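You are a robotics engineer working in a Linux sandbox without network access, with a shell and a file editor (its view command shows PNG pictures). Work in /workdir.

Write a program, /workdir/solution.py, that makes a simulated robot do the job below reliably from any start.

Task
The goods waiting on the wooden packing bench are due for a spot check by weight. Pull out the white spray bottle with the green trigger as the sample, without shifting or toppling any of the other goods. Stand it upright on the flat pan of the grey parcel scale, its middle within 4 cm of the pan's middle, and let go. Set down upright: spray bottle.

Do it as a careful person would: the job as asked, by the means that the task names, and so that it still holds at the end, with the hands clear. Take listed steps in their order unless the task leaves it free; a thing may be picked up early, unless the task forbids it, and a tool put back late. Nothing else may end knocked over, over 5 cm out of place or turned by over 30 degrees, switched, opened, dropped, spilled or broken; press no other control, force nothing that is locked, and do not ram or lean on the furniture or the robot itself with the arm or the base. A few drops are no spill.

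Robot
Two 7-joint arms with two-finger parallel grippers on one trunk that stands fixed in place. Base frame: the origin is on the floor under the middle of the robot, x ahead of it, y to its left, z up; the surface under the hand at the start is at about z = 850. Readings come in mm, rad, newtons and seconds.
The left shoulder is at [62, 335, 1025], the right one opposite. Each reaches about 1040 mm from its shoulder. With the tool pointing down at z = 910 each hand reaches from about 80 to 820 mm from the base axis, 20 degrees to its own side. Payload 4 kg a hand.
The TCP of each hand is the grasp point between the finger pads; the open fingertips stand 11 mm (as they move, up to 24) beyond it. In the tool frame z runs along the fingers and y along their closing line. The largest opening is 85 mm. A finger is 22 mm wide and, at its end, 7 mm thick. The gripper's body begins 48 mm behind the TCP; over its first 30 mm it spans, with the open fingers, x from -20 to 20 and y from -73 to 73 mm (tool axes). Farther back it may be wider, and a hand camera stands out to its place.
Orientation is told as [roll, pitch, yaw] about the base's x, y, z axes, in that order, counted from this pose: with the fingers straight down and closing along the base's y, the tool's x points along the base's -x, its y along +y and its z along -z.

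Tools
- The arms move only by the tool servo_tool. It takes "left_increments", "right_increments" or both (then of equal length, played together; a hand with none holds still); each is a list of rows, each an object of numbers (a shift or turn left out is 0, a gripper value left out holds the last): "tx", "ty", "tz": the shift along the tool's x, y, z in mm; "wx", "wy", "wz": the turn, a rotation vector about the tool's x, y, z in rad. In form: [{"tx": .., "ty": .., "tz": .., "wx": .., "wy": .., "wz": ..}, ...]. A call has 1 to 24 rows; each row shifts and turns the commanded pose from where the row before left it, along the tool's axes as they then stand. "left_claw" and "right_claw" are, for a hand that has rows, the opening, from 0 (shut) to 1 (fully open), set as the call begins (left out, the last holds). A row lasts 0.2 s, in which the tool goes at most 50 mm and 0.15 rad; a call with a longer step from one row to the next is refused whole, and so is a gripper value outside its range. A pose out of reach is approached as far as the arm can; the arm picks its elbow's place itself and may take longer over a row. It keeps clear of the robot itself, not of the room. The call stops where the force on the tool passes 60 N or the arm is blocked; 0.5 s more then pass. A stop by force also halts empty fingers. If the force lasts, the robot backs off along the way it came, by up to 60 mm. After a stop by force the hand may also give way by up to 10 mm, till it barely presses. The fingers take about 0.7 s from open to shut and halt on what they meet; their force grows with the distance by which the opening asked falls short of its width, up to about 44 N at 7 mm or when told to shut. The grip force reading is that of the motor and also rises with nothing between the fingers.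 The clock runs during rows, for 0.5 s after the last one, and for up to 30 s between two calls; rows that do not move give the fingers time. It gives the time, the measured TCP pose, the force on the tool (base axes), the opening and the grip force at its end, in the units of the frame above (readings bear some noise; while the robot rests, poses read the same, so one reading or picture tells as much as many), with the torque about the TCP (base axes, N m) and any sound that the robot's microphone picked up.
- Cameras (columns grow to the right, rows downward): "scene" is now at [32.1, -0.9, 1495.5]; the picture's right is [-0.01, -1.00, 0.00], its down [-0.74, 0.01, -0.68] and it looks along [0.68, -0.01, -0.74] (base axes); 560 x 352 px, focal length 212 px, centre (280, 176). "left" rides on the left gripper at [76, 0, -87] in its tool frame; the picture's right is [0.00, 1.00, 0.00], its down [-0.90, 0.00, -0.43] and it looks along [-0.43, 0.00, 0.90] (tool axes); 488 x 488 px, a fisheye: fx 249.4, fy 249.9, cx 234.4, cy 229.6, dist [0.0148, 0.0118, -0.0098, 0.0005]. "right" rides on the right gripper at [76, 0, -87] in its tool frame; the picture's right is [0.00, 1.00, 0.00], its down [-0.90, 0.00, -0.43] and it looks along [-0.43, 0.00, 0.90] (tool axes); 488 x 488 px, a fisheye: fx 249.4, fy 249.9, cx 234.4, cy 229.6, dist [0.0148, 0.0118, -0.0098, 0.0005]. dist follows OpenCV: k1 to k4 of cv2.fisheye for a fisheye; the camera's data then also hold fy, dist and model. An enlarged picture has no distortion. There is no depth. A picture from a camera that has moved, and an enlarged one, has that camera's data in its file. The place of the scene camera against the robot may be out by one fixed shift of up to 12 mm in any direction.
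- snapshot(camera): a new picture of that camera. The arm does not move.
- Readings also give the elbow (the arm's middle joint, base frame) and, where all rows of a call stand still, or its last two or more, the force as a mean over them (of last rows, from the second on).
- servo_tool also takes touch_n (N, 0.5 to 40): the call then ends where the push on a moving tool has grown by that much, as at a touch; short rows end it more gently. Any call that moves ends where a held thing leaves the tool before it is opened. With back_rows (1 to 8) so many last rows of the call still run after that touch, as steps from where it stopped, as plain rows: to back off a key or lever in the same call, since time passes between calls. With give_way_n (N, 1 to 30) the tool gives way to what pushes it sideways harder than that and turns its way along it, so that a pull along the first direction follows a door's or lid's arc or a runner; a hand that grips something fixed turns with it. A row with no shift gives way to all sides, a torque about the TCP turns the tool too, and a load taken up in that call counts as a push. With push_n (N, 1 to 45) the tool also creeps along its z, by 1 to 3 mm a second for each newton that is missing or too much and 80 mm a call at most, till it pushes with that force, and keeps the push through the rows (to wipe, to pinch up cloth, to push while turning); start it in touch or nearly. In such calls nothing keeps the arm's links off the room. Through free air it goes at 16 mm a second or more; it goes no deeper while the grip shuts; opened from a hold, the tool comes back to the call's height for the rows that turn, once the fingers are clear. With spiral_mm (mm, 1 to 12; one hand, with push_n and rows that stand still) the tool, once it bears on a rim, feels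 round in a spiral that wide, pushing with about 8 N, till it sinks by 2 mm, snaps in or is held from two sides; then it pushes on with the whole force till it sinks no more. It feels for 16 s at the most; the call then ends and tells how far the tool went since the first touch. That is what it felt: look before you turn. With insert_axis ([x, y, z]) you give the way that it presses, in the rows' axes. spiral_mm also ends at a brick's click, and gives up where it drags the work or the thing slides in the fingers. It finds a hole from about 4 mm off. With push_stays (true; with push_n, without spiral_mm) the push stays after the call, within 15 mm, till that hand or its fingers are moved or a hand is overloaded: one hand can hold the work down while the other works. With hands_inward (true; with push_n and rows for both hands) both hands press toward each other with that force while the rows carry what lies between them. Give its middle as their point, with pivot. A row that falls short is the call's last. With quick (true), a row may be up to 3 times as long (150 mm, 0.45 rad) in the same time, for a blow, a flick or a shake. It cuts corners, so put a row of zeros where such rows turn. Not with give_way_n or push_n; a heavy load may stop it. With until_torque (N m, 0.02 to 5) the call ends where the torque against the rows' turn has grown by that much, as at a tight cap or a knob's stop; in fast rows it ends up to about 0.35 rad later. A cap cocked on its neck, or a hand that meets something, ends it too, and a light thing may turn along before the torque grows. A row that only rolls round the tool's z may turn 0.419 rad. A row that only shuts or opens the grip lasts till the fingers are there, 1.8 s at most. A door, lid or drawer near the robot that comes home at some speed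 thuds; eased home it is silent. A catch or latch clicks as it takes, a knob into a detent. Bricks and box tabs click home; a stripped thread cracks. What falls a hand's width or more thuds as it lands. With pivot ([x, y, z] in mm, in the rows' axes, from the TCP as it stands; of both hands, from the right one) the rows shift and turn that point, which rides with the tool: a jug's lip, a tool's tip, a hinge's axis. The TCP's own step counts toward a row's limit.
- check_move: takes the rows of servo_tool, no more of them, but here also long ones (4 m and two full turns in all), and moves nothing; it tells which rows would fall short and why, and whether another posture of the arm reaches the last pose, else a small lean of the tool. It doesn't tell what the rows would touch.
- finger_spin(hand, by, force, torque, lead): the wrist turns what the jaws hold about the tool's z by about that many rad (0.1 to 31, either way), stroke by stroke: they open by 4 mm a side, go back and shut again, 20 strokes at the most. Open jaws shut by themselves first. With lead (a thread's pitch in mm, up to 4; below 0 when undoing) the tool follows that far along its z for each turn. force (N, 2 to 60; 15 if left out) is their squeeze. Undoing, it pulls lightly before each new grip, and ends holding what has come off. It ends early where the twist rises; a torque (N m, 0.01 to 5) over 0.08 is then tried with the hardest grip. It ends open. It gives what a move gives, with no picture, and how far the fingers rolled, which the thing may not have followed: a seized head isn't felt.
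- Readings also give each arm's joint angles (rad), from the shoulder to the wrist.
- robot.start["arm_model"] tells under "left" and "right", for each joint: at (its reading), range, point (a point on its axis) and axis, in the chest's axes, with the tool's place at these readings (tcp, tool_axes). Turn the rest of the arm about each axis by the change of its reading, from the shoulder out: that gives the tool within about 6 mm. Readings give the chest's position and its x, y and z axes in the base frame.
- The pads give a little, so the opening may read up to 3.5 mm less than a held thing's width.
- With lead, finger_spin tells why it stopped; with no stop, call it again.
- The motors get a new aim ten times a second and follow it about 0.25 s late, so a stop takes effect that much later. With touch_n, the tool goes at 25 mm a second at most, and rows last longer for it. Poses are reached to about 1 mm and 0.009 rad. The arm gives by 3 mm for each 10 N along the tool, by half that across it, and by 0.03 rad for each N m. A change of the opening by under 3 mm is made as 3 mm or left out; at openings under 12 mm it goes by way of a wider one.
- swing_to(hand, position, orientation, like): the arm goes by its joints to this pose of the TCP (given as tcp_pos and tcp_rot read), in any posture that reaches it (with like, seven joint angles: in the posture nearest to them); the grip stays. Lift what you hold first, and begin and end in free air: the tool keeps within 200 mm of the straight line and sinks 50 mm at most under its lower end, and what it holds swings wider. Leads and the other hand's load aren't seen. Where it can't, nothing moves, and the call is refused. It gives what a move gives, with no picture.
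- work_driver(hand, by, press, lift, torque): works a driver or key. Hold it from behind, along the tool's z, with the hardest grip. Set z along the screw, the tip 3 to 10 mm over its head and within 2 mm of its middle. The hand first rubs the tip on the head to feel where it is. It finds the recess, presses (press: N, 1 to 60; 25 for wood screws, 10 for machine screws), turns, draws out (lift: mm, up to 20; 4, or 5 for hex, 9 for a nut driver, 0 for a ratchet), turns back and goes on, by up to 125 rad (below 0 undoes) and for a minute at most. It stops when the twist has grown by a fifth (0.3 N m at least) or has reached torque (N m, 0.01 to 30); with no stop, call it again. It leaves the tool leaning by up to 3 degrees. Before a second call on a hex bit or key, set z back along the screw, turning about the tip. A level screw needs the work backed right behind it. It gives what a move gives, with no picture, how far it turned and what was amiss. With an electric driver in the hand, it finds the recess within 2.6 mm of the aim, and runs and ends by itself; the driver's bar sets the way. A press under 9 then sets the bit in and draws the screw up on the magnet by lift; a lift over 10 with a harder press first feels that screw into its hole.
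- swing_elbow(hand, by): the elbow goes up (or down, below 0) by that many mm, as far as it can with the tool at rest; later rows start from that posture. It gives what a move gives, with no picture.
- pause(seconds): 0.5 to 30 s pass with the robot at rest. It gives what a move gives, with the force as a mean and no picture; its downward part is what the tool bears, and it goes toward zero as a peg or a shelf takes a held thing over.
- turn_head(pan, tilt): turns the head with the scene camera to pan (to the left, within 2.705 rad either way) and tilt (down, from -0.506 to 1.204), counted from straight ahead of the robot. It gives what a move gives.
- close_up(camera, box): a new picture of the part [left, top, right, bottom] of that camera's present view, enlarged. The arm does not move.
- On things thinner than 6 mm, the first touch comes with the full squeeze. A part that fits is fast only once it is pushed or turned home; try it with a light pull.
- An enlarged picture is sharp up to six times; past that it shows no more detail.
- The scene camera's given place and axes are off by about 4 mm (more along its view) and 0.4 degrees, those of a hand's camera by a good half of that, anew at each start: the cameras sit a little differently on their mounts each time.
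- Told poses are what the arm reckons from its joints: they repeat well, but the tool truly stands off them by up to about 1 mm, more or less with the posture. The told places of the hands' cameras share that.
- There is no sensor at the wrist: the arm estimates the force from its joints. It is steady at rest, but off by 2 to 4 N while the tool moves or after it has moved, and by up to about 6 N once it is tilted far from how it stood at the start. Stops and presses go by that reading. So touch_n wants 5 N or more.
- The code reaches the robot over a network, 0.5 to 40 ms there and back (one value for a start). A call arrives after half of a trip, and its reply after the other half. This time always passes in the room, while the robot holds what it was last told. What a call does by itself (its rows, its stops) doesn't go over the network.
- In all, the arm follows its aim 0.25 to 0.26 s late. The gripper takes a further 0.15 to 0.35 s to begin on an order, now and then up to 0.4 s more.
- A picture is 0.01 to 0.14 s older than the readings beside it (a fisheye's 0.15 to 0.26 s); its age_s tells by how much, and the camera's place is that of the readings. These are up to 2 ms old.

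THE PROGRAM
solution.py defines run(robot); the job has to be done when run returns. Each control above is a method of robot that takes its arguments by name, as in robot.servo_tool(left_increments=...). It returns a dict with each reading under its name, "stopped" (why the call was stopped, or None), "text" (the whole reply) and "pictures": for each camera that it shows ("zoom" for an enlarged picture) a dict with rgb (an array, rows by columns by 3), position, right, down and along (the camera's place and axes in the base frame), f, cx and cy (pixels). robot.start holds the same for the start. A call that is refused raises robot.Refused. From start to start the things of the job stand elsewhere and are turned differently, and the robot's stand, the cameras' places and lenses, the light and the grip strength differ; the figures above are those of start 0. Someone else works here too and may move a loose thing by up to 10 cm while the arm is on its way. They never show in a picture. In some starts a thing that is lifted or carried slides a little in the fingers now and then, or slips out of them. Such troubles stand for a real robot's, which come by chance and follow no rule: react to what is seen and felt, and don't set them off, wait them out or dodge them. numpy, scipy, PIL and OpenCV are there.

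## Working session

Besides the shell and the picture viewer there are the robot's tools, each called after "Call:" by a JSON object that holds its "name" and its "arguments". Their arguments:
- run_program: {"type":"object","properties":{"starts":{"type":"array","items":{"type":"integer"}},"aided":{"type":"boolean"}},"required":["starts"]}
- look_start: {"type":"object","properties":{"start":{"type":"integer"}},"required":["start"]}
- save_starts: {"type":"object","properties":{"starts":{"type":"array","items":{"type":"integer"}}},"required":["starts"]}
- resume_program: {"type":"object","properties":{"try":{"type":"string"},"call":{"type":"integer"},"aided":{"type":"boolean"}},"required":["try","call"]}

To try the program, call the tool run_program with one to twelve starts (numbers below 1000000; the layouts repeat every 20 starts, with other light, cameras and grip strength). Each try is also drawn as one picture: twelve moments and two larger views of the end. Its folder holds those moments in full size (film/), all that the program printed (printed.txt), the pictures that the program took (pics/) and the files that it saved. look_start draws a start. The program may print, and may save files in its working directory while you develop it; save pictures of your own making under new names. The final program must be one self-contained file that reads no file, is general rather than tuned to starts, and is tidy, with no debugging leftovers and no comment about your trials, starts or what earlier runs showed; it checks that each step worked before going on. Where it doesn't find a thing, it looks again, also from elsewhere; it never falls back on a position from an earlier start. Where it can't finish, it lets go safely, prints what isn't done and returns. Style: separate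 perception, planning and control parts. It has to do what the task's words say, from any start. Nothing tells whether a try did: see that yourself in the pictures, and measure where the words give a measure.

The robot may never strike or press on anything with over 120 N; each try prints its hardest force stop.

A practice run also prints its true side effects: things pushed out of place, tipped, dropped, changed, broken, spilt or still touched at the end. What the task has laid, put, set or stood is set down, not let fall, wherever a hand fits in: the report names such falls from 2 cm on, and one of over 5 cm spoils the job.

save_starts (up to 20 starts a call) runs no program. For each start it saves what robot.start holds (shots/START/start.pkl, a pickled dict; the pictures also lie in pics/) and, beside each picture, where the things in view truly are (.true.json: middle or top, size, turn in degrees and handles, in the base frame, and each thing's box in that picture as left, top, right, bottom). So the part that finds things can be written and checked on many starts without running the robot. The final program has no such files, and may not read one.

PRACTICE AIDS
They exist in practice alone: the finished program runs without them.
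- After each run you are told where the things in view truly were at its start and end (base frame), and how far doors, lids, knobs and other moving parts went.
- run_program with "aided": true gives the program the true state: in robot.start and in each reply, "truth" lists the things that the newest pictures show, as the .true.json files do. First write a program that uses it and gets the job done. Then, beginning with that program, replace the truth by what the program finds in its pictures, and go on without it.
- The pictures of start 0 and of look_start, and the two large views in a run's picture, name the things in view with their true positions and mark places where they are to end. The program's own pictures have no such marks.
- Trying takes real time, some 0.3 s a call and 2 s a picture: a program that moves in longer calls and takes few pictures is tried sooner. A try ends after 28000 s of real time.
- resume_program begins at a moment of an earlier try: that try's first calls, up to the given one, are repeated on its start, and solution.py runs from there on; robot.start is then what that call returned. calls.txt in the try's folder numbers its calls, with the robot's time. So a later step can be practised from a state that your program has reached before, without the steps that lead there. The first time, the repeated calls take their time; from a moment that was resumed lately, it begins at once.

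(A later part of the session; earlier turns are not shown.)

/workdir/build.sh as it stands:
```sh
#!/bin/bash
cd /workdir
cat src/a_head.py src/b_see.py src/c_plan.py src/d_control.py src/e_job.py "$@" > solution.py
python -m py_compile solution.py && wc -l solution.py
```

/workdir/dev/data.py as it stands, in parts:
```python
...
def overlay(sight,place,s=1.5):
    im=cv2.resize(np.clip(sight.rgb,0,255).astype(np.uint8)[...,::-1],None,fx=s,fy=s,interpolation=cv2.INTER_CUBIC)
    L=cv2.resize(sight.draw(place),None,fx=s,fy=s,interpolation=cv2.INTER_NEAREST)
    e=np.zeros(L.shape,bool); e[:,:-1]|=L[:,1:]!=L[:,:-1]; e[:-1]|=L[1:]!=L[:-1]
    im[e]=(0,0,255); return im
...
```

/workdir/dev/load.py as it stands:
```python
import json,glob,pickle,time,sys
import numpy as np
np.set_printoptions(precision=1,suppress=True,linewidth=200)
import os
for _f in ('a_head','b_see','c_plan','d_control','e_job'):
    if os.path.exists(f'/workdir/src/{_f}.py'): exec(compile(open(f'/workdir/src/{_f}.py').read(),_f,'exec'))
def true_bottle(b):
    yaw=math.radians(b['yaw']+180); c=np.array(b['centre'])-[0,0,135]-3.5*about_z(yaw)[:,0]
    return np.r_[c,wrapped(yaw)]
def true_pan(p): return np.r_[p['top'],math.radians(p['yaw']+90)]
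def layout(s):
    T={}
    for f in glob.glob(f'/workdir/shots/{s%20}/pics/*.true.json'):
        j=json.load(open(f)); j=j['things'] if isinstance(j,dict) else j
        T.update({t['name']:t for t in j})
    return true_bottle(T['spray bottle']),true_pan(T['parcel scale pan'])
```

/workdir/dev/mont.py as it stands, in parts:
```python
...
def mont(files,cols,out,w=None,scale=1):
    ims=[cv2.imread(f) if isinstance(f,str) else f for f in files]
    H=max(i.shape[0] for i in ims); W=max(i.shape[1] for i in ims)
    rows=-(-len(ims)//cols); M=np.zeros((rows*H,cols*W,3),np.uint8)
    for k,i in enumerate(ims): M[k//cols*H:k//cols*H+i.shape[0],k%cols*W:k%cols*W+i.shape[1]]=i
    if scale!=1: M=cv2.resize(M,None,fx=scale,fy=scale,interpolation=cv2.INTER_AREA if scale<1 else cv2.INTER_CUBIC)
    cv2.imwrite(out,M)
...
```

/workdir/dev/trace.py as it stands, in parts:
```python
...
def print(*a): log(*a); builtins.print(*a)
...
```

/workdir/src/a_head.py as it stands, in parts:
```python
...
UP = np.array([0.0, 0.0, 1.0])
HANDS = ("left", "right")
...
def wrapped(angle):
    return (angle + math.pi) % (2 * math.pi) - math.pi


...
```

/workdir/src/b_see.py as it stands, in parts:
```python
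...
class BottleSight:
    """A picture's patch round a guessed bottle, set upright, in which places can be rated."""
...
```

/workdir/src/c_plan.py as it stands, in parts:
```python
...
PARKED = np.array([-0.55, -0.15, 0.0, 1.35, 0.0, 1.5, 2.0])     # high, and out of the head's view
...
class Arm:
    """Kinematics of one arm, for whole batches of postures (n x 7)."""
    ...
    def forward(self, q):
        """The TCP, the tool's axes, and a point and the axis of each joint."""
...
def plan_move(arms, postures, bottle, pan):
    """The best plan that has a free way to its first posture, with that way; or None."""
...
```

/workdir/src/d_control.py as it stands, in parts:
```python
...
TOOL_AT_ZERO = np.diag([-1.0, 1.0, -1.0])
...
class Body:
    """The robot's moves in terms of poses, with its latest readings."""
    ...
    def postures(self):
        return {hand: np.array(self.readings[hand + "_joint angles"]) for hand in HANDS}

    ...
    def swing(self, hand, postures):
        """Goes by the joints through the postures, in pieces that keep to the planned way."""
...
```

View /workdir/runs/013_start14/film.png

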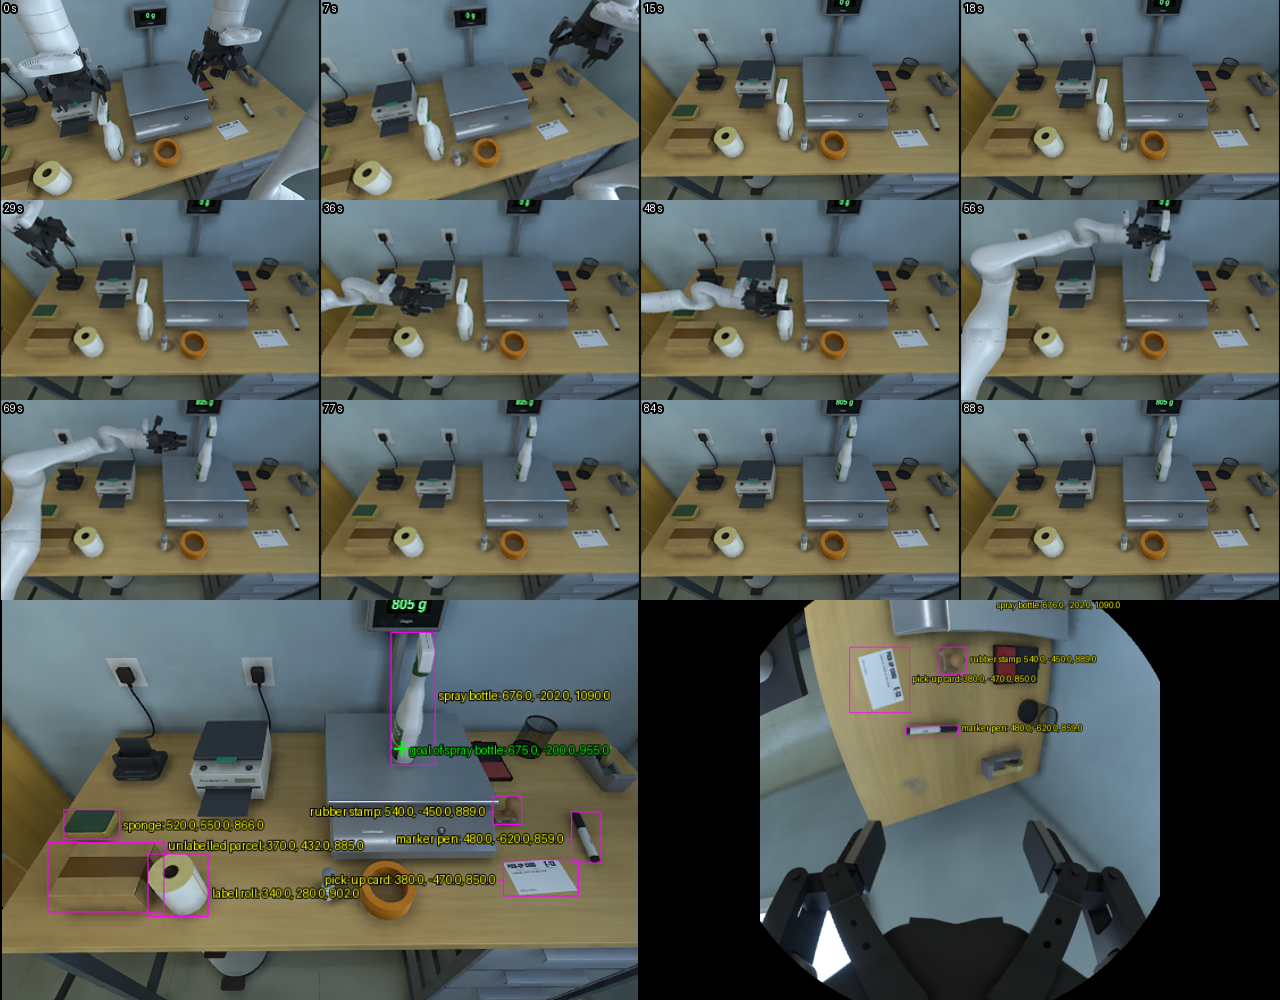

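```bash
cd /workdir && cat dev/data.py dev/mont.py | head -80; cat > dev/t12.py <<'EOF'
exec(open('/workdir/dev/load.py').read())
import re
for f in sorted(glob.glob('/workdir/runs/*/d.pkl')):
    D=pickle.load(open(f,'rb')); s=int(re.search(r'start(\d+)',f).group(1))
    if isinstance(D,dict) and 'scene' in D and isinstance(D['scene'],dict) and 'bottle' in D['scene']:
        b,_=layout(s); print(f[14:-6], (D['scene']['bottle']-b)[:2], end='; ')
EOF
python dev/t12.py; ls runs/013_start0 runs/013_start0/pics; cat runs/013_start0/printed.txt
```

```text
import re
def load_pic(f):
    j=json.load(open(f[:-4]+'.json')); j['rgb']=cv2.imread(f)[...,::-1].copy(); return j
def old_scenes():
    for d in sorted(glob.glob('/workdir/runs/00[4-7]_*')+glob.glob('/workdir/runs/01[01]_*')):
        s=int(d.split('start')[1]); fs=sorted(glob.glob(d+'/pics/*_scene.png'))
        yield d[-11:],load_pic(fs[1]),*layout(s)
def new(tag,w='view'):
    for d in sorted(glob.glob('/workdir/runs/*/d.pkl')):
        D=pickle.load(open(d,'rb'))
        if tag in D: yield d[-17:-6],D[tag][w],D[tag]['bottle'],D[tag]['pan']
def overlay(sight,place,s=1.5):
    im=cv2.resize(np.clip(sight.rgb,0,255).astype(np.uint8)[...,::-1],None,fx=s,fy=s,interpolation=cv2.INTER_CUBIC)
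    L=cv2.resize(sight.draw(place),None,fx=s,fy=s,interpolation=cv2.INTER_NEAREST)
    e=np.zeros(L.shape,bool); e[:,:-1]|=L[:,1:]!=L[:,:-1]; e[:-1]|=L[1:]!=L[:-1]
    im[e]=(0,0,255); return im
def err(p,t): d=p-t; d[3]=math.degrees(wrapped(d[3])); return d
sys.path.insert(0,'/workdir/dev'); from mont import mont
def old_hands():
    for d in sorted(glob.glob('/workdir/runs/00[4-7]_*')+glob.glob('/workdir/runs/01[01]_*')):
        s=int(d.split('start')[1]); fs=sorted(f for f in glob.glob(d+'/pics/*.png') if 'scene' not in f and '/000_' not in f and 'zoom' not in f)
        if fs: yield d[-11:],load_pic(fs[0]),*layout(s)
def cam_err(s,p,b):
    r=s.view['right']; a=np.cross(UP,r); d=err(p,b); return np.array([d[:3]@r,d[:3]@a,d[2],d[3]])
import sys,cv2,numpy as np
def mont(files,cols,out,w=None,scale=1):
    ims=[cv2.imread(f) if isinstance(f,str) else f for f in files]
    H=max(i.shape[0] for i in ims); W=max(i.shape[1] for i in ims)
    rows=-(-len(ims)//cols); M=np.zeros((rows*H,cols*W,3),np.uint8)
    for k,i in enumerate(ims): M[k//cols*H:k//cols*H+i.shape[0],k%cols*W:k%cols*W+i.shape[1]]=i
    if scale!=1: M=cv2.resize(M,None,fx=scale,fy=scale,interpolation=cv2.INTER_AREA if scale<1 else cv2.INTER_CUBIC)
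    cv2.imwrite(out,M)
if __name__=='__main__': mont(sys.argv[4:],int(sys.argv[2]),sys.argv[1],scale=float(sys.argv[3]))
012_start21 [0. 0.]; 012_start24 [0. 0.]; 012_start25 [0. 0.]; 012_start40 [0. 0.]; 012_start42 [0. 0.]; 012_start43 [0. 0.]; runs/013_start0:
calls.txt
d.pkl
film
film.png
log.txt
pics
printed.txt
solution.py

runs/013_start0/pics:
000_left.json
000_left.png
000_right.json
000_right.png
000_scene.json
000_scene.png
005_scene.json
005_scene.png
007_scene.json
007_scene.png
008_zoom.json
008_zoom.png
013_left.json
013_left.png
016_left.json
016_left.png
019_left.json
019_left.png
022_left.json
022_left.png
039_left.json
039_left.png
044_scene.json
044_scene.png
046_scene.json
046_scene.png
047_zoom.json
047_zoom.png
Done: the bottle stands 3 mm from the pan's middle.
```

```bash
cd /workdir && cat > dev/t13.py <<'EOF'
exec(open('/workdir/dev/load.py').read()); exec(open('/workdir/dev/data.py').read())
ims=[]
for r in sys.argv[1:]:
    D=pickle.load(open(f'/workdir/runs/{r}/d.pkl','rb'))
    for d in D:
        if d['cam']!='scene':
            im=overlay(BottleSight(d['view'],d['guess']),d['place'],1.0); cv2.putText(im,'%.2f'%d['match'],(5,20),0,.6,(0,255,255),2); ims.append(im)
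mont(ims,5,'/workdir/view/a.png')
EOF
python dev/t13.py 013_start0 013_start27 013_start14
```

```text
(no output)
```

View /workdir/view/a.png

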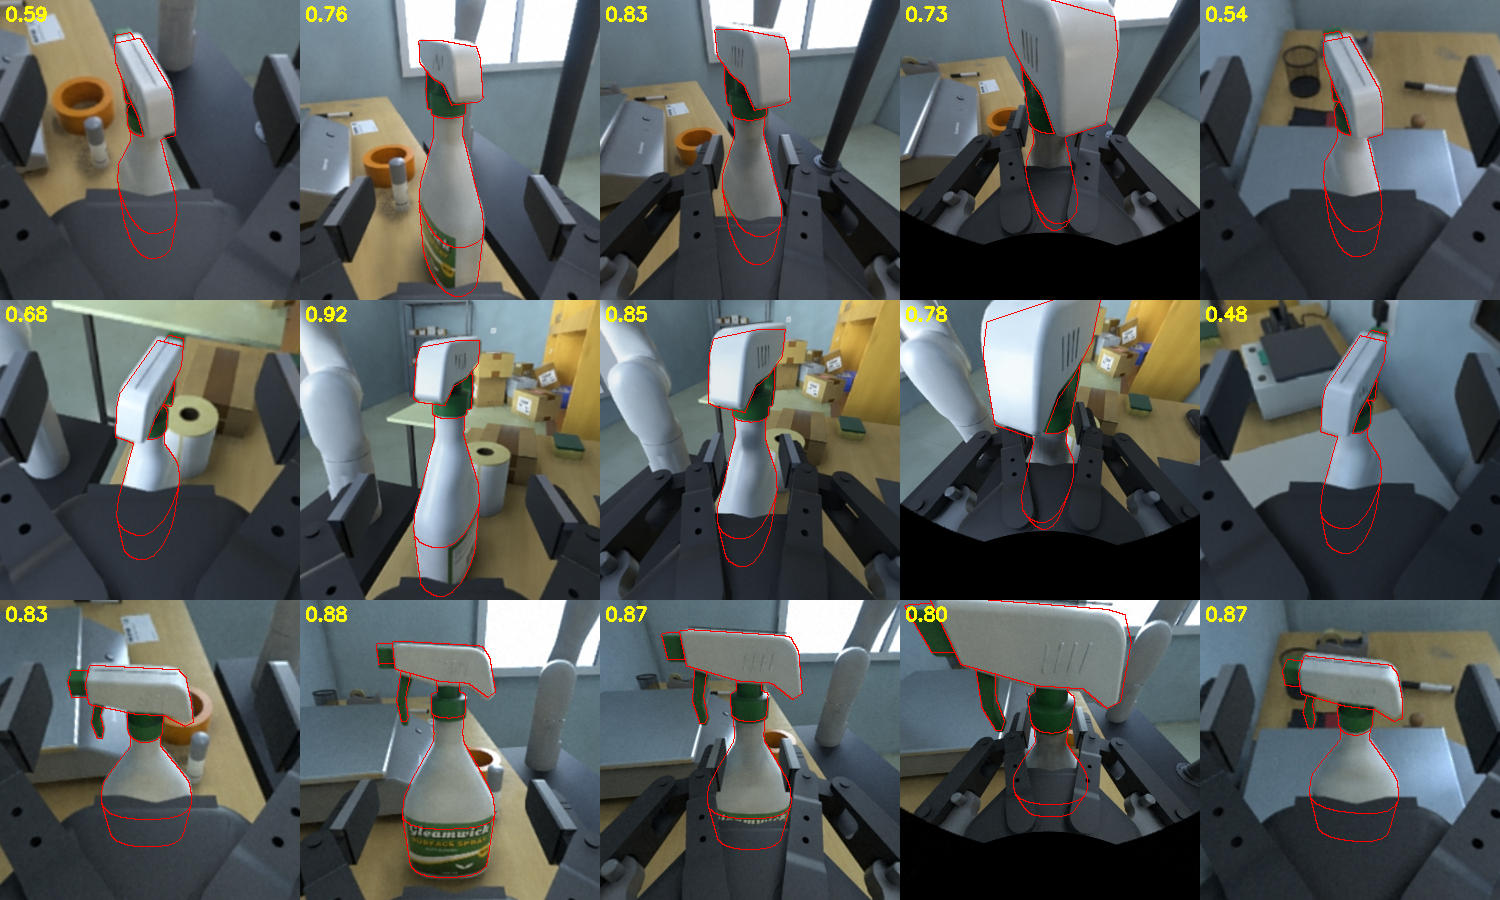

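```bash
cd /workdir && ./build.sh <(cat dev/trace.py; echo 'APPROACHES={0:0,12:0.3,24:1.5,70:3,80:3,90:3}; BOTTLE_SHOWS=0.0') && tail -2 solution.py
```

```text
796 solution.py
    finally: pickle.dump(_D,open('d.pkl','wb'))
APPROACHES={0:0,12:0.3,24:1.5,70:3,80:3,90:3}; BOTTLE_SHOWS=0.0
```

Call:
{"name": "run_program", "arguments": {"starts": [60,76,67,63,65,68], "aided": true}}

```text
start 60: the program ran to its end; ended at 83 s after 37 calls; force stops 0; side effects: none; picture: runs/014_start60/film.png
truly, at the start (base frame, mm): spray bottle middle [302.0, 164.0, 985.0], turned 92.0 degrees; parcel scale pan top [675.0, -150.0, 955.0], turned -90.0 degrees; spray bottle trigger middle [303.0, 128.0, 1075.0], turned to -0.0 degrees (shut 0.0, open 20.0); glue stick middle [340.0, 40.0, 898.0], turned -90.0 degrees; parcel scale tare button middle [456.0, -210.0, 914.0], slid to -0.0 (shut 0.0, open 2.0); packing tape roll middle [340.0, -80.0, 874.0], turned -90.0 degrees; label roll middle [340.0, 330.0, 902.0], turned -90.0 degrees; print key middle [622.0, 225.0, 951.0], slid to -0.0 (shut 0.0, open 2.0); printer power key middle [622.0, 335.0, 951.0], slid to -0.0 (shut 0.0, open 2.0); parcel scale middle [655.0, -150.0, 1060.0], turned -90.0 degrees; pick-up card middle [380.0, -420.0, 850.0], turned -86.0 degrees
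truly, at the end (base frame, mm): spray bottle middle [683.0, -141.0, 1090.0], turned 92.0 degrees; parcel scale pan top [675.0, -150.0, 955.0], turned -90.0 degrees; unlabelled parcel middle [370.0, 482.0, 885.0], turned -90.0 degrees; label roll middle [340.0, 330.0, 902.0], turned -90.0 degrees; marker pen middle [480.0, -570.0, 859.0], turned -10.0 degrees; pick-up card middle [380.0, -420.0, 850.0], turned -86.0 degrees; sponge middle [520.0, 600.0, 866.0]; rubber stamp middle [540.0, -400.0, 889.0], turned -82.0 degrees
truly, parts that move: spray bottle trigger turns from 0 (shut) to 20 (open) degrees: -0 at the start, -0 to -0 on the way, -0 at the end; parcel scale tare button slides from 0 (shut) to 2 (open) mm: -0 at the start, -0 to -0 on the way, -0 at the end; print key slides from 0 (shut) to 2 (open) mm: -0 at the start, -0 to -0 on the way, -0 at the end; printer power key slides from 0 (shut) to 2 (open) mm: -0 at the start, -0 to -0 on the way, -0 at the end; printer lid turns from 0 (shut) to 100 (open) degrees: -0 at the start, -0 to -0 on the way, -0 at the end; ink pad lid turns from 0 (shut) to 170 (open) degrees: 170 at the start, 170 to 170 on the way, 170 at the end
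Done: the bottle stands 5 mm from the pan's middle.

start 76: the program ran to its end; ended at 82 s after 39 calls; force stops 0; side effects: none; picture: runs/014_start76/film.png
truly, at the start (base frame, mm): spray bottle middle [363.0, 244.0, 985.0], turned 49.0 degrees; parcel scale pan top [675.0, -100.0, 955.0], turned -90.0 degrees; spray bottle trigger middle [340.0, 216.0, 1075.0], turned to -0.0 degrees (shut 0.0, open 20.0); parcel scale tare button middle [456.0, -160.0, 914.0], slid to -0.0 (shut 0.0, open 2.0); glue stick middle [340.0, 90.0, 898.0], turned -90.0 degrees; packing tape roll middle [340.0, -30.0, 874.0], turned -90.0 degrees; label roll middle [340.0, 380.0, 902.0], turned -90.0 degrees; print key middle [622.0, 275.0, 951.0], slid to -0.0 (shut 0.0, open 2.0); parcel scale middle [655.0, -100.0, 1060.0], turned -90.0 degrees
truly, at the end (base frame, mm): spray bottle middle [674.0, -99.0, 1090.0], turned 83.0 degrees; parcel scale pan top [675.0, -100.0, 955.0], turned -90.0 degrees; unlabelled parcel middle [370.0, 532.0, 885.0], turned -90.0 degrees; label roll middle [340.0, 380.0, 902.0], turned -90.0 degrees; marker pen middle [480.0, -520.0, 859.0], turned -10.0 degrees
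truly, parts that move: spray bottle trigger turns from 0 (shut) to 20 (open) degrees: -0 at the start, -0 to -0 on the way, -0 at the end; parcel scale tare button slides from 0 (shut) to 2 (open) mm: -0 at the start, -0 to -0 on the way, -0 at the end; print key slides from 0 (shut) to 2 (open) mm: -0 at the start, -0 to -0 on the way, -0 at the end; printer power key slides from 0 (shut) to 2 (open) mm: -0 at the start, -0 to -0 on the way, -0 at the end; printer lid turns from 0 (shut) to 100 (open) degrees: -0 at the start, -0 to -0 on the way, -0 at the end; ink pad lid turns from 0 (shut) to 170 (open) degrees: 170 at the start, 170 to 170 on the way, 170 at the end
Done: the bottle stands 3 mm from the pan's middle.

start 67: the program ran to its end; ended at 118 s after 51 calls; force stops 0; side effects: none; picture: runs/014_start67/film.png
truly, at the start (base frame, mm): spray bottle middle [320.0, 201.0, 985.0], turned -98.0 degrees; parcel scale pan top [675.0, -150.0, 955.0], turned -90.0 degrees; spray bottle trigger middle [325.0, 238.0, 1075.0], turned to -0.0 degrees (shut 0.0, open 20.0); parcel scale tare button middle [456.0, -210.0, 914.0], slid to -0.0 (shut 0.0, open 2.0); glue stick middle [340.0, 40.0, 898.0], turned -90.0 degrees; packing tape roll middle [340.0, -80.0, 874.0], turned -90.0 degrees; label roll middle [340.0, 330.0, 902.0], turned -90.0 degrees; print key middle [622.0, 225.0, 951.0], slid to -0.0 (shut 0.0, open 2.0); printer power key middle [622.0, 335.0, 951.0], slid to -0.0 (shut 0.0, open 2.0); parcel scale middle [655.0, -150.0, 1060.0], turned -90.0 degrees; pick-up card middle [380.0, -420.0, 850.0], turned -86.0 degrees; unlabelled parcel middle [370.0, 482.0, 885.0], turned -90.0 degrees; rubber stamp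 middle [540.0, -400.0, 889.0], turned -82.0 degrees
truly, at the end (base frame, mm): spray bottle middle [677.0, -148.0, 1090.0], turned -125.0 degrees; parcel scale pan top [675.0, -150.0, 955.0], turned -90.0 degrees; unlabelled parcel middle [370.0, 482.0, 885.0], turned -90.0 degrees; label roll middle [340.0, 330.0, 902.0], turned -90.0 degrees; marker pen middle [480.0, -570.0, 859.0], turned -10.0 degrees; pick-up card middle [380.0, -420.0, 850.0], turned -86.0 degrees; sponge middle [520.0, 600.0, 866.0]; rubber stamp middle [540.0, -400.0, 889.0], turned -82.0 degrees; printer power key middle [622.0, 335.0, 951.0], slid to -0.0 (shut 0.0, open 2.0)
truly, parts that move: spray bottle trigger turns from 0 (shut) to 20 (open) degrees: -0 at the start, -0 to -0 on the way, -0 at the end; parcel scale tare button slides from 0 (shut) to 2 (open) mm: -0 at the start, -0 to -0 on the way, -0 at the end; print key slides from 0 (shut) to 2 (open) mm: -0 at the start, -0 to -0 on the way, -0 at the end; printer power key slides from 0 (shut) to 2 (open) mm: -0 at the start, -0 to -0 on the way, -0 at the end; printer lid turns from 0 (shut) to 100 (open) degrees: -0 at the start, -0 to -0 on the way, -0 at the end; ink pad lid turns from 0 (shut) to 170 (open) degrees: 170 at the start, 170 to 170 on the way, 170 at the end
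Not done: the spray bottle is not seen standing on the middle of the scale (the scale was not found).

start 63: the program ran to its end; ended at 90 s after 40 calls; force stops 0; side effects: none; picture: runs/014_start63/film.png
truly, at the start (base frame, mm): spray bottle middle [511.0, 168.0, 985.0], turned -29.0 degrees; parcel scale pan top [725.0, -100.0, 955.0], turned -90.0 degrees; spray bottle trigger middle [479.0, 186.0, 1075.0], turned to -0.0 degrees (shut 0.0, open 20.0); parcel scale tare button middle [506.0, -160.0, 914.0], slid to -0.0 (shut 0.0, open 2.0); packing tape roll middle [390.0, -30.0, 874.0], turned -90.0 degrees; glue stick middle [390.0, 90.0, 898.0], turned -90.0 degrees; label roll middle [390.0, 380.0, 902.0], turned -90.0 degrees; pick-up card middle [430.0, -370.0, 850.0], turned -86.0 degrees; print key middle [672.0, 275.0, 951.0], slid to -0.0 (shut 0.0, open 2.0)
truly, at the end (base frame, mm): spray bottle middle [719.0, -90.0, 1090.0], turned -40.0 degrees; unlabelled parcel middle [420.0, 533.0, 885.0], turned -90.0 degrees; label roll middle [390.0, 380.0, 902.0], turned -90.0 degrees; marker pen middle [530.0, -520.0, 859.0], turned -10.0 degrees
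truly, parts that move: spray bottle trigger turns from 0 (shut) to 20 (open) degrees: -0 at the start, -0 to -0 on the way, -0 at the end; parcel scale tare button slides from 0 (shut) to 2 (open) mm: -0 at the start, -0 to -0 on the way, -0 at the end; print key slides from 0 (shut) to 2 (open) mm: -0 at the start, -0 to -0 on the way, -0 at the end; ink pad lid turns from 0 (shut) to 170 (open) degrees: 170 at the start, 170 to 170 on the way, 170 at the end; printer power key slides from 0 (shut) to 2 (open) mm: -0 at the start, -0 to -0 on the way, -0 at the end; printer lid turns from 0 (shut) to 100 (open) degrees: -0 at the start, -0 to -0 on the way, -0 at the end
Done: the bottle stands 0 mm from the pan's middle.

start 65: the program ran to its end; ended at 148 s after 63 calls; force stops 0; side effects: none; picture: runs/014_start65/film.png
truly, at the start (base frame, mm): spray bottle middle [573.0, 171.0, 985.0], turned 174.0 degrees; parcel scale pan top [675.0, -100.0, 955.0], turned -90.0 degrees; parcel scale tare button middle [456.0, -160.0, 914.0], slid to -0.0 (shut 0.0, open 2.0); packing tape roll middle [340.0, -30.0, 874.0], turned -90.0 degrees; glue stick middle [340.0, 90.0, 898.0], turned -90.0 degrees; label roll middle [340.0, 380.0, 902.0], turned -90.0 degrees; parcel scale middle [655.0, -100.0, 1060.0], turned -90.0 degrees; print key middle [622.0, 275.0, 951.0], slid to -0.0 (shut 0.0, open 2.0); pick-up card middle [380.0, -370.0, 850.0], turned -86.0 degrees; rubber stamp middle [540.0, -350.0, 889.0], turned -82.0 degrees
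truly, at the end (base frame, mm): spray bottle middle [677.0, -97.0, 1090.0], turned 151.0 degrees; unlabelled parcel middle [370.0, 533.0, 885.0], turned -90.0 degrees; label roll middle [340.0, 380.0, 902.0], turned -90.0 degrees; marker pen middle [480.0, -520.0, 859.0], turned -10.0 degrees
truly, parts that move: parcel scale tare button slides from 0 (shut) to 2 (open) mm: -0 at the start, -0 to -0 on the way, -0 at the end; print key slides from 0 (shut) to 2 (open) mm: -0 at the start, -0 to -0 on the way, -0 at the end; printer power key slides from 0 (shut) to 2 (open) mm: -0 at the start, -0 to -0 on the way, -0 at the end; spray bottle trigger turns from 0 (shut) to 20 (open) degrees: -0 at the start, -0 to -0 on the way, -0 at the end; printer lid turns from 0 (shut) to 100 (open) degrees: -0 at the start, -0 to -0 on the way, -0 at the end; ink pad lid turns from 0 (shut) to 170 (open) degrees: 170 at the start, 170 to 170 on the way, 170 at the end
Looking again: it found no way there; nothing moved
Looking again: it found no way there; nothing moved
Looking again: it found no way there; nothing moved
Done: the bottle stands 2 mm from the pan's middle.

start 68: the program ran to its end; ended at 84 s after 40 calls; force stops 0; side effects: none; picture: runs/014_start68/film.png
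truly, at the start (base frame, mm): spray bottle middle [294.0, 259.0, 985.0], turned -115.0 degrees; parcel scale pan top [625.0, -100.0, 955.0], turned -90.0 degrees; spray bottle trigger middle [309.0, 293.0, 1075.0], turned to -0.0 degrees (shut 0.0, open 20.0); parcel scale tare button middle [406.0, -160.0, 914.0], slid to -0.0 (shut 0.0, open 2.0); glue stick middle [290.0, 90.0, 898.0], turned -90.0 degrees; packing tape roll middle [290.0, -30.0, 874.0], turned -90.0 degrees; label roll middle [290.0, 380.0, 902.0], turned -90.0 degrees; print key middle [572.0, 275.0, 951.0], slid to -0.0 (shut 0.0, open 2.0); parcel scale middle [605.0, -100.0, 1060.0], turned -90.0 degrees; printer power key middle [572.0, 385.0, 951.0], slid to -0.0 (shut 0.0, open 2.0); rubber stamp middle [490.0, -350.0, 889.0], turned -82.0 degrees; label printer middle [606.0, 330.0, 900.0], turned -90.0 degrees; pick-up card middle [330.0, -370.0, 850.0], turned -86.0 degrees; printer lid middle [671.0, 330.0, 958.0], turned to -0.0 degrees (shut 0.0, open 100.0)
truly, at the end (base frame, mm): spray bottle middle [632.0, -96.0, 1090.0], turned -153.0 degrees; unlabelled parcel middle [320.0, 533.0, 885.0], turned -90.0 degrees; printer power key middle [572.0, 385.0, 951.0], slid to -0.0 (shut 0.0, open 2.0); label roll middle [290.0, 380.0, 902.0], turned -90.0 degrees; marker pen middle [430.0, -520.0, 859.0], turned -10.0 degrees; sponge middle [470.0, 650.0, 866.0]; rubber stamp middle [490.0, -350.0, 889.0], turned -82.0 degrees
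truly, parts that move: spray bottle trigger turns from 0 (shut) to 20 (open) degrees: -0 at the start, -0 to -0 on the way, -0 at the end; parcel scale tare button slides from 0 (shut) to 2 (open) mm: -0 at the start, -0 to -0 on the way, -0 at the end; print key slides from 0 (shut) to 2 (open) mm: -0 at the start, -0 to -0 on the way, -0 at the end; printer power key slides from 0 (shut) to 2 (open) mm: -0 at the start, -0 to -0 on the way, -0 at the end; printer lid turns from 0 (shut) to 100 (open) degrees: -0 at the start, -0 to -0 on the way, -0 at the end; ink pad lid turns from 0 (shut) to 170 (open) degrees: 170 at the start, 170 to 170 on the way, 170 at the end
Done: the bottle stands 8 mm from the pan's middle.
```

```bash
cd /workdir && for s in 60 76 67 63 68; do echo == $s; grep -E "^(fit|plan|pan|Look|Done|Not)" runs/014_start$s/log.txt; done; echo; cut -c1-150 runs/014_start65/log.txt | grep -v servo_tool; ls runs/014_start67/pics | grep png | tr '\n' ' '
```

```text
== 60
pan [ 686. -153.  955.] 0 0.81
pan [ 668. -135.  955.] 0 0.27
pan [ 680. -150.  955.] 0 0.53
fit scene [311.6 162.  850. ] -87.7 rating 4489 match 0.98 err [ 9.7 -5.5  0. ]
plan ('left', np.float64(0.61), 'approach', -12, 'end', -88, 2)
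fit left [298.5 164.4 850. ] -88.2 rating 1969 match 0.78 err [-3.3 -3.1  0. ]
fit left [296.8 163.3 850. ] -89.0 rating 2653 match 0.94 err [-5.1 -4.2  0. ]
fit left [296.1 157.8 850. ] -88.4 rating 2353 match 0.93 err [-5.7 -9.7  0. ]
fit left [296.8 158.3 850. ] -88.2 rating 1468 match 0.79 err [-5.  -9.2  0. ]
fit left [ 680.2 -145.4  955. ] -88.2 rating 1120 match 0.43 err [-2.7 -7.9  0. ]
pan [ 686. -153.  955.] 0 0.68
fit scene [ 695.8 -145.1  955. ] -93.1 rating 4240 match 0.91 err [12.9 -7.6  0. ]
Done: the bottle stands 5 mm from the pan's middle.
== 76
pan [ 686. -108.  955.] 0 0.81
pan [671. -93. 955.] 0 0.37
pan [674. -99. 955.] 0 0.55
fit scene [370.3 239.3 850. ] -130.6 rating 3572 match 0.98 err [ 5.  -7.4  0. ]
plan ('left', np.float64(0.38), 'approach', 12, 'end', -85, 2)
fit left [364.8 244.3 850. ] -130.4 rating 1629 match 0.43 err [-0.5 -2.4  0. ]
fit left [366.4 245.8 850. ] -129.6 rating 2706 match 0.9 err [ 1.1 -0.9  0. ]
fit left [363.1 242.9 850. ] -130.3 rating 2284 match 0.86 err [-2.2 -3.7  0. ]
fit left [364.  243.4 850. ] -129.8 rating 1202 match 0.59 err [-1.3 -3.2  0. ]
fit left [676.8 -97.5 955. ] -97.3 rating 1711 match 0.63 err [ 2.3 -2.   0. ]
pan [ 686. -108.  955.] 0 0.66
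fit scene [ 690.2 -105.3  955. ] -96.8 rating 3702 match 0.93 err [15.8 -9.7  0. ]
Done: the bottle stands 3 mm from the pan's middle.
== 67
pan [ 671. -150.  955.] 0 0.73
pan [ 677. -153.  955.] 0 0.35
pan [ 674. -144.  955.] 0 0.53
fit scene [317.7 197.4 850. ] 82.3 rating 3608 match 0.94 err [-1.8 -0.2  0. ]
plan ('right', np.float64(0.22), 'approach', 12, 'end', 67, 2)
fit right [319.3 196.5 850. ] 82.9 rating 1869 match 0.72 err [-0.2 -1.1  0. ]
fit right [321.1 196.4 850. ] 82.6 rating 2999 match 0.88 err [ 1.6 -1.2  0. ]
fit right [320.4 199.1 850. ] 82.2 rating 2596 match 0.86 err [0.9 1.6 0. ]
fit right [320.8 199.  850. ] 82.6 rating 1298 match 0.68 err [1.3 1.5 0. ]
fit right [ 674.9 -154.4  955. ] 54.9 rating 1358 match 0.39 err [-0.1 -3.5  0. ]
pan [ 671. -150.  955.] 0 0.57
pan [ 671. -153.  955.] 0 0.55
pan [ 674. -147.  955.] 0 0.56
pan [ 671. -150.  955.] 0 0.53
pan [ 671. -150.  955.] 0 0.57
pan [ 677. -150.  955.] 0 0.35
pan [ 674. -144.  955.] 0 0.41
Not done: the spray bottle is not seen standing on the middle of the scale (the scale was not found).
== 63
pan [ 728. -105.  955.] 0 0.82
pan [716. -93. 955.] 0 0.43
pan [722. -90. 955.] 0 0.39
fit scene [514.1 160.9 850. ] 151.3 rating 4284 match 0.98 err [ 0.  -5.4  0. ]
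plan ('right', np.float64(-1.9), 'approach', -70, 'end', 70, 1)
fit right [514.1 167.1 850. ] 151.9 rating 3813 match 0.88 err [0.1 0.8 0. ]
fit right [513.6 166.4 850. ] 151.7 rating 5178 match 0.91 err [-0.4  0.1  0. ]
fit right [515.1 166.3 850. ] 150.9 rating 4860 match 0.93 err [ 1. -0.  0.]
fit right [513.2 169.  850. ] 151.1 rating 5131 match 0.84 err [-0.9  2.7  0. ]
fit right [722.3 -93.  955. ] 140.4 rating 3370 match 0.84 err [ 0.6 -0.8  0. ]
pan [ 728. -105.  955.] 0 0.68
fit scene [725.6 -97.4 955. ] 139.3 rating 4314 match 0.99 err [ 3.9 -5.2  0. ]
Done: the bottle stands 0 mm from the pan's middle.
== 68
pan [638. -99. 955.] 0 0.8
pan [626. -93. 955.] 0 0.43
pan [626. -96. 955.] 0 0.47
fit scene [307.3 258.8 850. ] 65.1 rating 2860 match 0.93 err [14.8  3.   0. ]
plan ('right', np.float64(-0.99), 'approach', 24, 'end', 48, 2)
fit right [297.5 256.3 850. ] 65.9 rating 2089 match 0.63 err [5.  0.5 0. ]
fit right [295.5 254.6 850. ] 66.7 rating 3722 match 0.87 err [ 3.  -1.3  0. ]
fit right [296.4 255.1 850. ] 66.5 rating 3164 match 0.83 err [ 3.9 -0.7  0. ]
fit right [296.7 258.3 850. ] 64.7 rating 2279 match 0.78 err [4.2 2.5 0. ]
fit right [632.7 -99.7 955. ] 27.0 rating 1141 match 0.26 err [ 3.8 -2.1  0. ]
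pan [638. -99. 955.] 0 0.66
fit scene [646.2 -97.2 955. ] 27.4 rating 3496 match 0.91 err [17.4  0.4  0. ]
Done: the bottle stands 8 mm from the pan's middle.

   swing_to left 3.5 [ 369.3  518.3 1275.1] [-23.3 -10.   98.9] F [0.8, 2.6, 1.1] open 85.3 
   swing_to right 5.7 [ 436.3 -308.3 1235.9] [ 10.   -7.8 -49.3] F [-0.1, 0.3, -0.5] open 85.3 
   swing_to right 7.9 [ 369.7 -518.3 1274.8] [ 23.1 -10.  -99. ] F [0.2, -0.5, 0.9] open 85.3 
pan [668. -96. 955.] 0 0.79
pan [677. -96. 955.] 0 0.43
pan [677. -96. 955.] 0 0.51
fit scene [561.4 171.6 850. ] -6.5 rating 3139 match 0.92 err [-8.1  0.2  0. ]
plan ('right', np.float64(0.77), 'approach', 0, 'end', -29, 1)
   swing_to right 25.8 [ 708.5 -173.4 1366.1] [ 70.2  20.9 -76.8] F [-2.2, -0.1, -1.2] open 85.3 
REFUSED swing_to it found no way there; nothing moved
Looking again: it found no way there; nothing moved
   swing_to right 29.6 [ 370.  -518.4 1275.1] [ 23.5 -10.2 -99.2] F [-1.2, 0.6, -0.7] open 85.3 
pan [668. -96. 955.] 0 0.79
fit scene [562.  171.5 850. ] -6.4 rating 3142 match 0.92 err [-7.5  0.2  0. ]
plan ('right', np.float64(0.74), 'approach', 0, 'end', -29, 1)
   swing_to right 46.6 [ 706.9 -173.3 1368.4] [ 71.   20.9 -76.5] F [-1.6, -1.3, -0.9] open 85.3 
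REFUSED swing_to it found no way there; nothing moved
Looking again: it found no way there; nothing moved
   swing_to right 50.4 [ 369.6 -518.4 1275.6] [ 23.4 -10.1 -99.1] F [-0.5, 0.1, 0.6] open 85.3 
pan [668. -96. 955.] 0 0.79
fit scene [561.2 171.4 850. ] -6.4 rating 3152 match 0.91 err [-8.3  0.   0. ]
plan ('right', np.float64(0.81), 'approach', 0, 'end', -29, 1)
   swing_to right 65.8 [ 707.3 -176.  1365.6] [ 70.  21. -77.] F [0.0, -0.4, 0.8] open 85.3 
REFUSED swing_to it found no way there; nothing moved
Looking again: it found no way there; nothing moved
   swing_to right 69.6 [ 369.7 -518.7 1274.4] [ 23.3 -10.1 -99.1] F [0.5, -0.5, 0.1] open 85.3 
pan [668. -96. 955.] 0 0.79
fit scene [561.3 171.5 850. ] -6.0 rating 3133 match 0.92 err [-8.2  0.1  0. ]
plan ('right', np.float64(0.68), 'approach', 0, 'end', -29, 1)
   swing_to right 86.2 [ 705.  -181.3 1362.8] [ 69.3  22.  -77.5] F [-0.3, 0.3, -0.6] open 85.3 
   swing_to right 89.9 [ 699.2  106.3 1365. ] [103.6  67.5 -58.7] F [-0.7, -1.6, 0.5] open 85.3 
   swing_to right 93.5 [ 454.7  183.1 1182.9] [  4.1  89.6 178.3] F [-0.3, -0.6, 1.6] open 85.3 
fit right [566.1 170.1 850. ] -6.4 rating 1740 match 0.37 err [-3.4 -1.3  0. ]
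fit right [569.5 169.4 850. ] -6.4 rating 2815 match 0.9 err [-0. -2.  0.]
fit right [572.9 169.8 850. ] -7.0 rating 2266 match 0.91 err [ 3.4 -1.6  0. ]
fit right [578.9 169.7 850. ] -5.0 rating 1180 match 0.0 err [ 9.4 -1.6  0. ]
fit right [674.6 -96.7 955. ] -29.1 rating 1500 match 0.2 err [ 0.7 -1.4  0. ]
   swing_to right 132.6 [ 740.9 -100.5 1453. ] [112.7  63.4 -66.7] F [-1.6, 0.4, -0.2] open 85.3 
   swing_to right 136.2 [ 690.8 -267.9 1403.3] [ 73.1  19.9 -82.8] F [-0.7, -0.6, 0.0] open 85.3 
   swing_to right 139.9 [ 369.3 -518.4 1274.8] [ 23.4 -10.  -99.2] F [-0.6, 0.2, 1.2] open 85.3 
pan [668. -96. 955.] 0 0.68
fit scene [665.5 -93.5 955. ] -28.6 rating 3003 match 0.88 err [-8.5  1.8  0. ]
Done: the bottle stands 2 mm from the pan's middle.
000_left.png 000_right.png 000_scene.png 005_scene.png 007_scene.png 008_zoom.png 015_right.png 018_right.png 021_right.png 024_right.png 041_right.png 048_scene.png 050_scene.png 052_scene.png 054_scene.png 056_scene.png 059_left.png 063_right.png 
```

```bash
cd /workdir && grep -n "swing_to" runs/014_start65/calls.txt | cut -c1-330 | sed -n 4,16p; cat > dev/t14.py <<'EOF'
exec(open('/workdir/dev/load.py').read()); exec(open('/workdir/dev/data.py').read())
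import re
rows={}
for f in sorted(glob.glob('/workdir/runs/01[3-9]*/d.pkl')):
    D=pickle.load(open(f,'rb')); s=int(re.search(r'start(\d+)',f).group(1)); b,_=layout(s)
    H=[d for d in D if d['cam']!='scene' and d['place'][2]<900][-4:]
    a=np.array(H[-1]['view']['along']); a[2]=0; a/=np.linalg.norm(a); r=np.cross(a,UP)
    print(f[14:-6], round(math.degrees(wrapped(math.atan2(a[1],a[0])-b[3]))), 'depth',np.array([(d['place']-b)[:3]@a for d in H]),'lat',np.array([(d['place']-b)[:3]@r for d in H]))
EOF
python dev/t14.py
```

```text
9:9 25.8 s swing_to
10:10 29.6 s swing_to
16:16 46.6 s swing_to
17:17 50.4 s swing_to
23:23 65.8 s swing_to
24:24 69.6 s swing_to
30:30 86.2 s swing_to
31:31 89.9 s swing_to
32:32 93.5 s swing_to
53:53 132.6 s swing_to
54:54 136.2 s swing_to
55:55 139.9 s swing_to
013_start0 -23 depth [-0.9 -0.3  3.8  2.7] lat [ 0.9 -0.3 -0.6 -0.5]
013_start14 -89 depth [-1.8 -0.5  1.9  1.1] lat [ 0.9 -0.1 -0.4  0.8]
013_start16 24 depth [-5.9 -6.4  0.7 -1.8] lat [-1.4 -2.6 -1.8 -1.9]
013_start27 24 depth [2.8 2.7 4.  3.2] lat [1.5 1.5 2.1 2.7]
014_start60 -13 depth [ 3.6  5.1 10.6  9.9] lat [2.7 4.2 3.9 3.3]
014_start63 -70 depth [0.8 0.  0.1 2.6] lat [-0.1 -0.4  1.  -1.3]
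014_start65 -1 depth [-3.2  0.2  3.5  9.5] lat [1.6 2.  1.2 0.5]
014_start67 13 depth [-1.  -1.3  1.5  1.4] lat [-0.2  1.5  1.   1.4]
014_start68 25 depth [ 0.5 -1.3 -0.7  2.5] lat [5.  3.  3.9 4.2]
014_start76 13 depth [2.3 0.3 4.3 3.4] lat [-0.7 -1.4  0.2 -0.4]
```

```bash
cd /workdir && cat > dev/t15.py <<'EOF'
exec(open('/workdir/dev/load.py').read())
np.set_printoptions(precision=2,suppress=True)
APPROACHES={0:0,12:0.3,24:1.5,70:3,80:3,90:3}
st=pickle.load(open('/workdir/shots/5/start.pkl','rb'))
arms={h:Arm(st,h) for h in HANDS}; b,pan=layout(5); b[0]-=8
print(arms['right'].low,arms['right'].high)
for k in range(4):
    plan,way=plan_move(arms,{h:PARKED for h in HANDS},b,pan); print(plan.hand,plan.posture,len(way))
    q=np.linspace(PARKED,plan.posture,7); tcp,tool,P,_=arms['right'].forward(q)
    if k==0:
        for i in range(7): print(q[i],tcp[i].round(),P[i,3].round(),P[i,5].round())
EOF
python dev/t15.py
```

```text
[-3.05 -2.2  -3.05  0.03 -3.05 -2.04 -3.05] [3.05 2.2  3.05 2.53 3.05 2.04 3.05]
right [ 1.22  0.75 -0.34  1.35 -1.38 -1.69  1.07] 1
[-0.55 -0.15  0.    1.35  0.    1.5   2.  ] [ 370. -518. 1275.] [   4. -302. 1441.] [ 257. -449. 1555.]
[-0.25  0.   -0.06  1.35 -0.23  0.97  1.85] [ 593. -376. 1310.] [  59. -335. 1446.] [ 361. -389. 1514.]
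[ 0.04  0.15 -0.11  1.35 -0.46  0.44  1.69] [ 707. -175. 1366.] [ 123. -333. 1441.] [ 432. -279. 1463.]
[ 0.34  0.3  -0.17  1.35 -0.69 -0.09  1.54] [ 730.   -5. 1400.] [ 179. -294. 1427.] [ 450. -137. 1402.]
[ 0.63  0.45 -0.23  1.35 -0.92 -0.63  1.38] [ 696.  111. 1372.] [ 211. -227. 1404.] [ 406.   10. 1335.]
[ 0.93  0.6  -0.29  1.35 -1.15 -1.16  1.23] [ 606.  176. 1283.] [ 207. -144. 1372.] [ 300.  136. 1262.]
[ 1.22  0.75 -0.34  1.35 -1.38 -1.69  1.07] [ 455.  183. 1183.] [ 163.  -63. 1333.] [ 147.  215. 1186.]
right [ 1.29  0.74 -0.23  1.36 -1.44 -1.63  1.06] 1
right [ 1.26  0.74 -0.28  1.36 -1.42 -1.65  1.07] 1
right [ 1.27  0.74 -0.25  1.35  1.71  1.64 -2.07] 2
```

```bash
cd /workdir && cat > /tmp/probe.py <<'EOF'
_S0=None
def run(robot):
    np.set_printoptions(precision=2,suppress=True)
    b=Body(robot); h='right'; goal=np.array([1.22,0.75,-0.34,1.35,-1.38,-1.69,1.07])
    def go(q):
        tcp,tool,_,_=b.arms[h].forward(q[None]); ang=Rot.from_matrix(tool[0]@TOOL_AT_ZERO).as_euler('xyz')
        try:
            b.readings=robot.swing_to(hand=h,position=tcp[0].tolist(),orientation=ang.tolist(),like=q.tolist()); return 'ok %.2f'%np.abs(b.postures()[h]-q).max()
        except robot.Refused as e: return 'refused'
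    for h2 in HANDS: b.swing(h2,[PARKED])
    for f in (1/3,2/3,1/3,.6,1/3,.7,1/3,.5,2/3,1/3,.75,1/3,.63,1,2/3,1/3,0):
        print(round(f,2),go(PARKED+(goal-PARKED)*f),end='; ')
EOF
./build.sh /tmp/probe.py
```

```text
763 solution.py
```

Call:
{"name": "run_program", "arguments": {"starts": [65], "aided": true}}

```text
start 65: the program ran to its end; ended at 47 s after 20 calls; force stops 0; side effects: none; picture: runs/015_start65/film.png
truly, at the start (base frame, mm): spray bottle middle [573.0, 171.0, 985.0], turned 174.0 degrees; parcel scale pan top [675.0, -100.0, 955.0], turned -90.0 degrees; parcel scale tare button middle [456.0, -160.0, 914.0], slid to -0.0 (shut 0.0, open 2.0); packing tape roll middle [340.0, -30.0, 874.0], turned -90.0 degrees; glue stick middle [340.0, 90.0, 898.0], turned -90.0 degrees; label roll middle [340.0, 380.0, 902.0], turned -90.0 degrees; parcel scale middle [655.0, -100.0, 1060.0], turned -90.0 degrees; print key middle [622.0, 275.0, 951.0], slid to -0.0 (shut 0.0, open 2.0); pick-up card middle [380.0, -370.0, 850.0], turned -86.0 degrees; rubber stamp middle [540.0, -350.0, 889.0], turned -82.0 degrees
truly, at the end (base frame, mm): spray bottle middle [573.0, 171.0, 985.0], turned 174.0 degrees; parcel scale pan top [675.0, -100.0, 955.0], turned -90.0 degrees; unlabelled parcel middle [370.0, 533.0, 885.0], turned -90.0 degrees; label roll middle [340.0, 380.0, 902.0], turned -90.0 degrees; marker pen middle [480.0, -520.0, 859.0], turned -10.0 degrees
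truly, parts that move: parcel scale tare button slides from 0 (shut) to 2 (open) mm: -0 at the start, -0 to -0 on the way, -0 at the end; print key slides from 0 (shut) to 2 (open) mm: -0 at the start, -0 to -0 on the way, -0 at the end; printer power key slides from 0 (shut) to 2 (open) mm: -0 at the start, -0 to -0 on the way, -0 at the end; printer lid turns from 0 (shut) to 100 (open) degrees: -0 at the start, -0 to -0 on the way, -0 at the end
0.33 ok 0.03; 0.67 refused; 0.33 ok 0.03; 0.6 ok 0.04; 0.33 ok 0.01; 0.7 refused; 0.33 ok 0.01; 0.5 ok 0.11; 0.67 ok 0.03; 0.33 ok 0.00; 0.75 refused; 0.33 ok 0.00; 0.63 refused; 1 ok 0.04; 0.67 ok 0.01; 0.33 ok 0.03; 0 ok 0.02;
```

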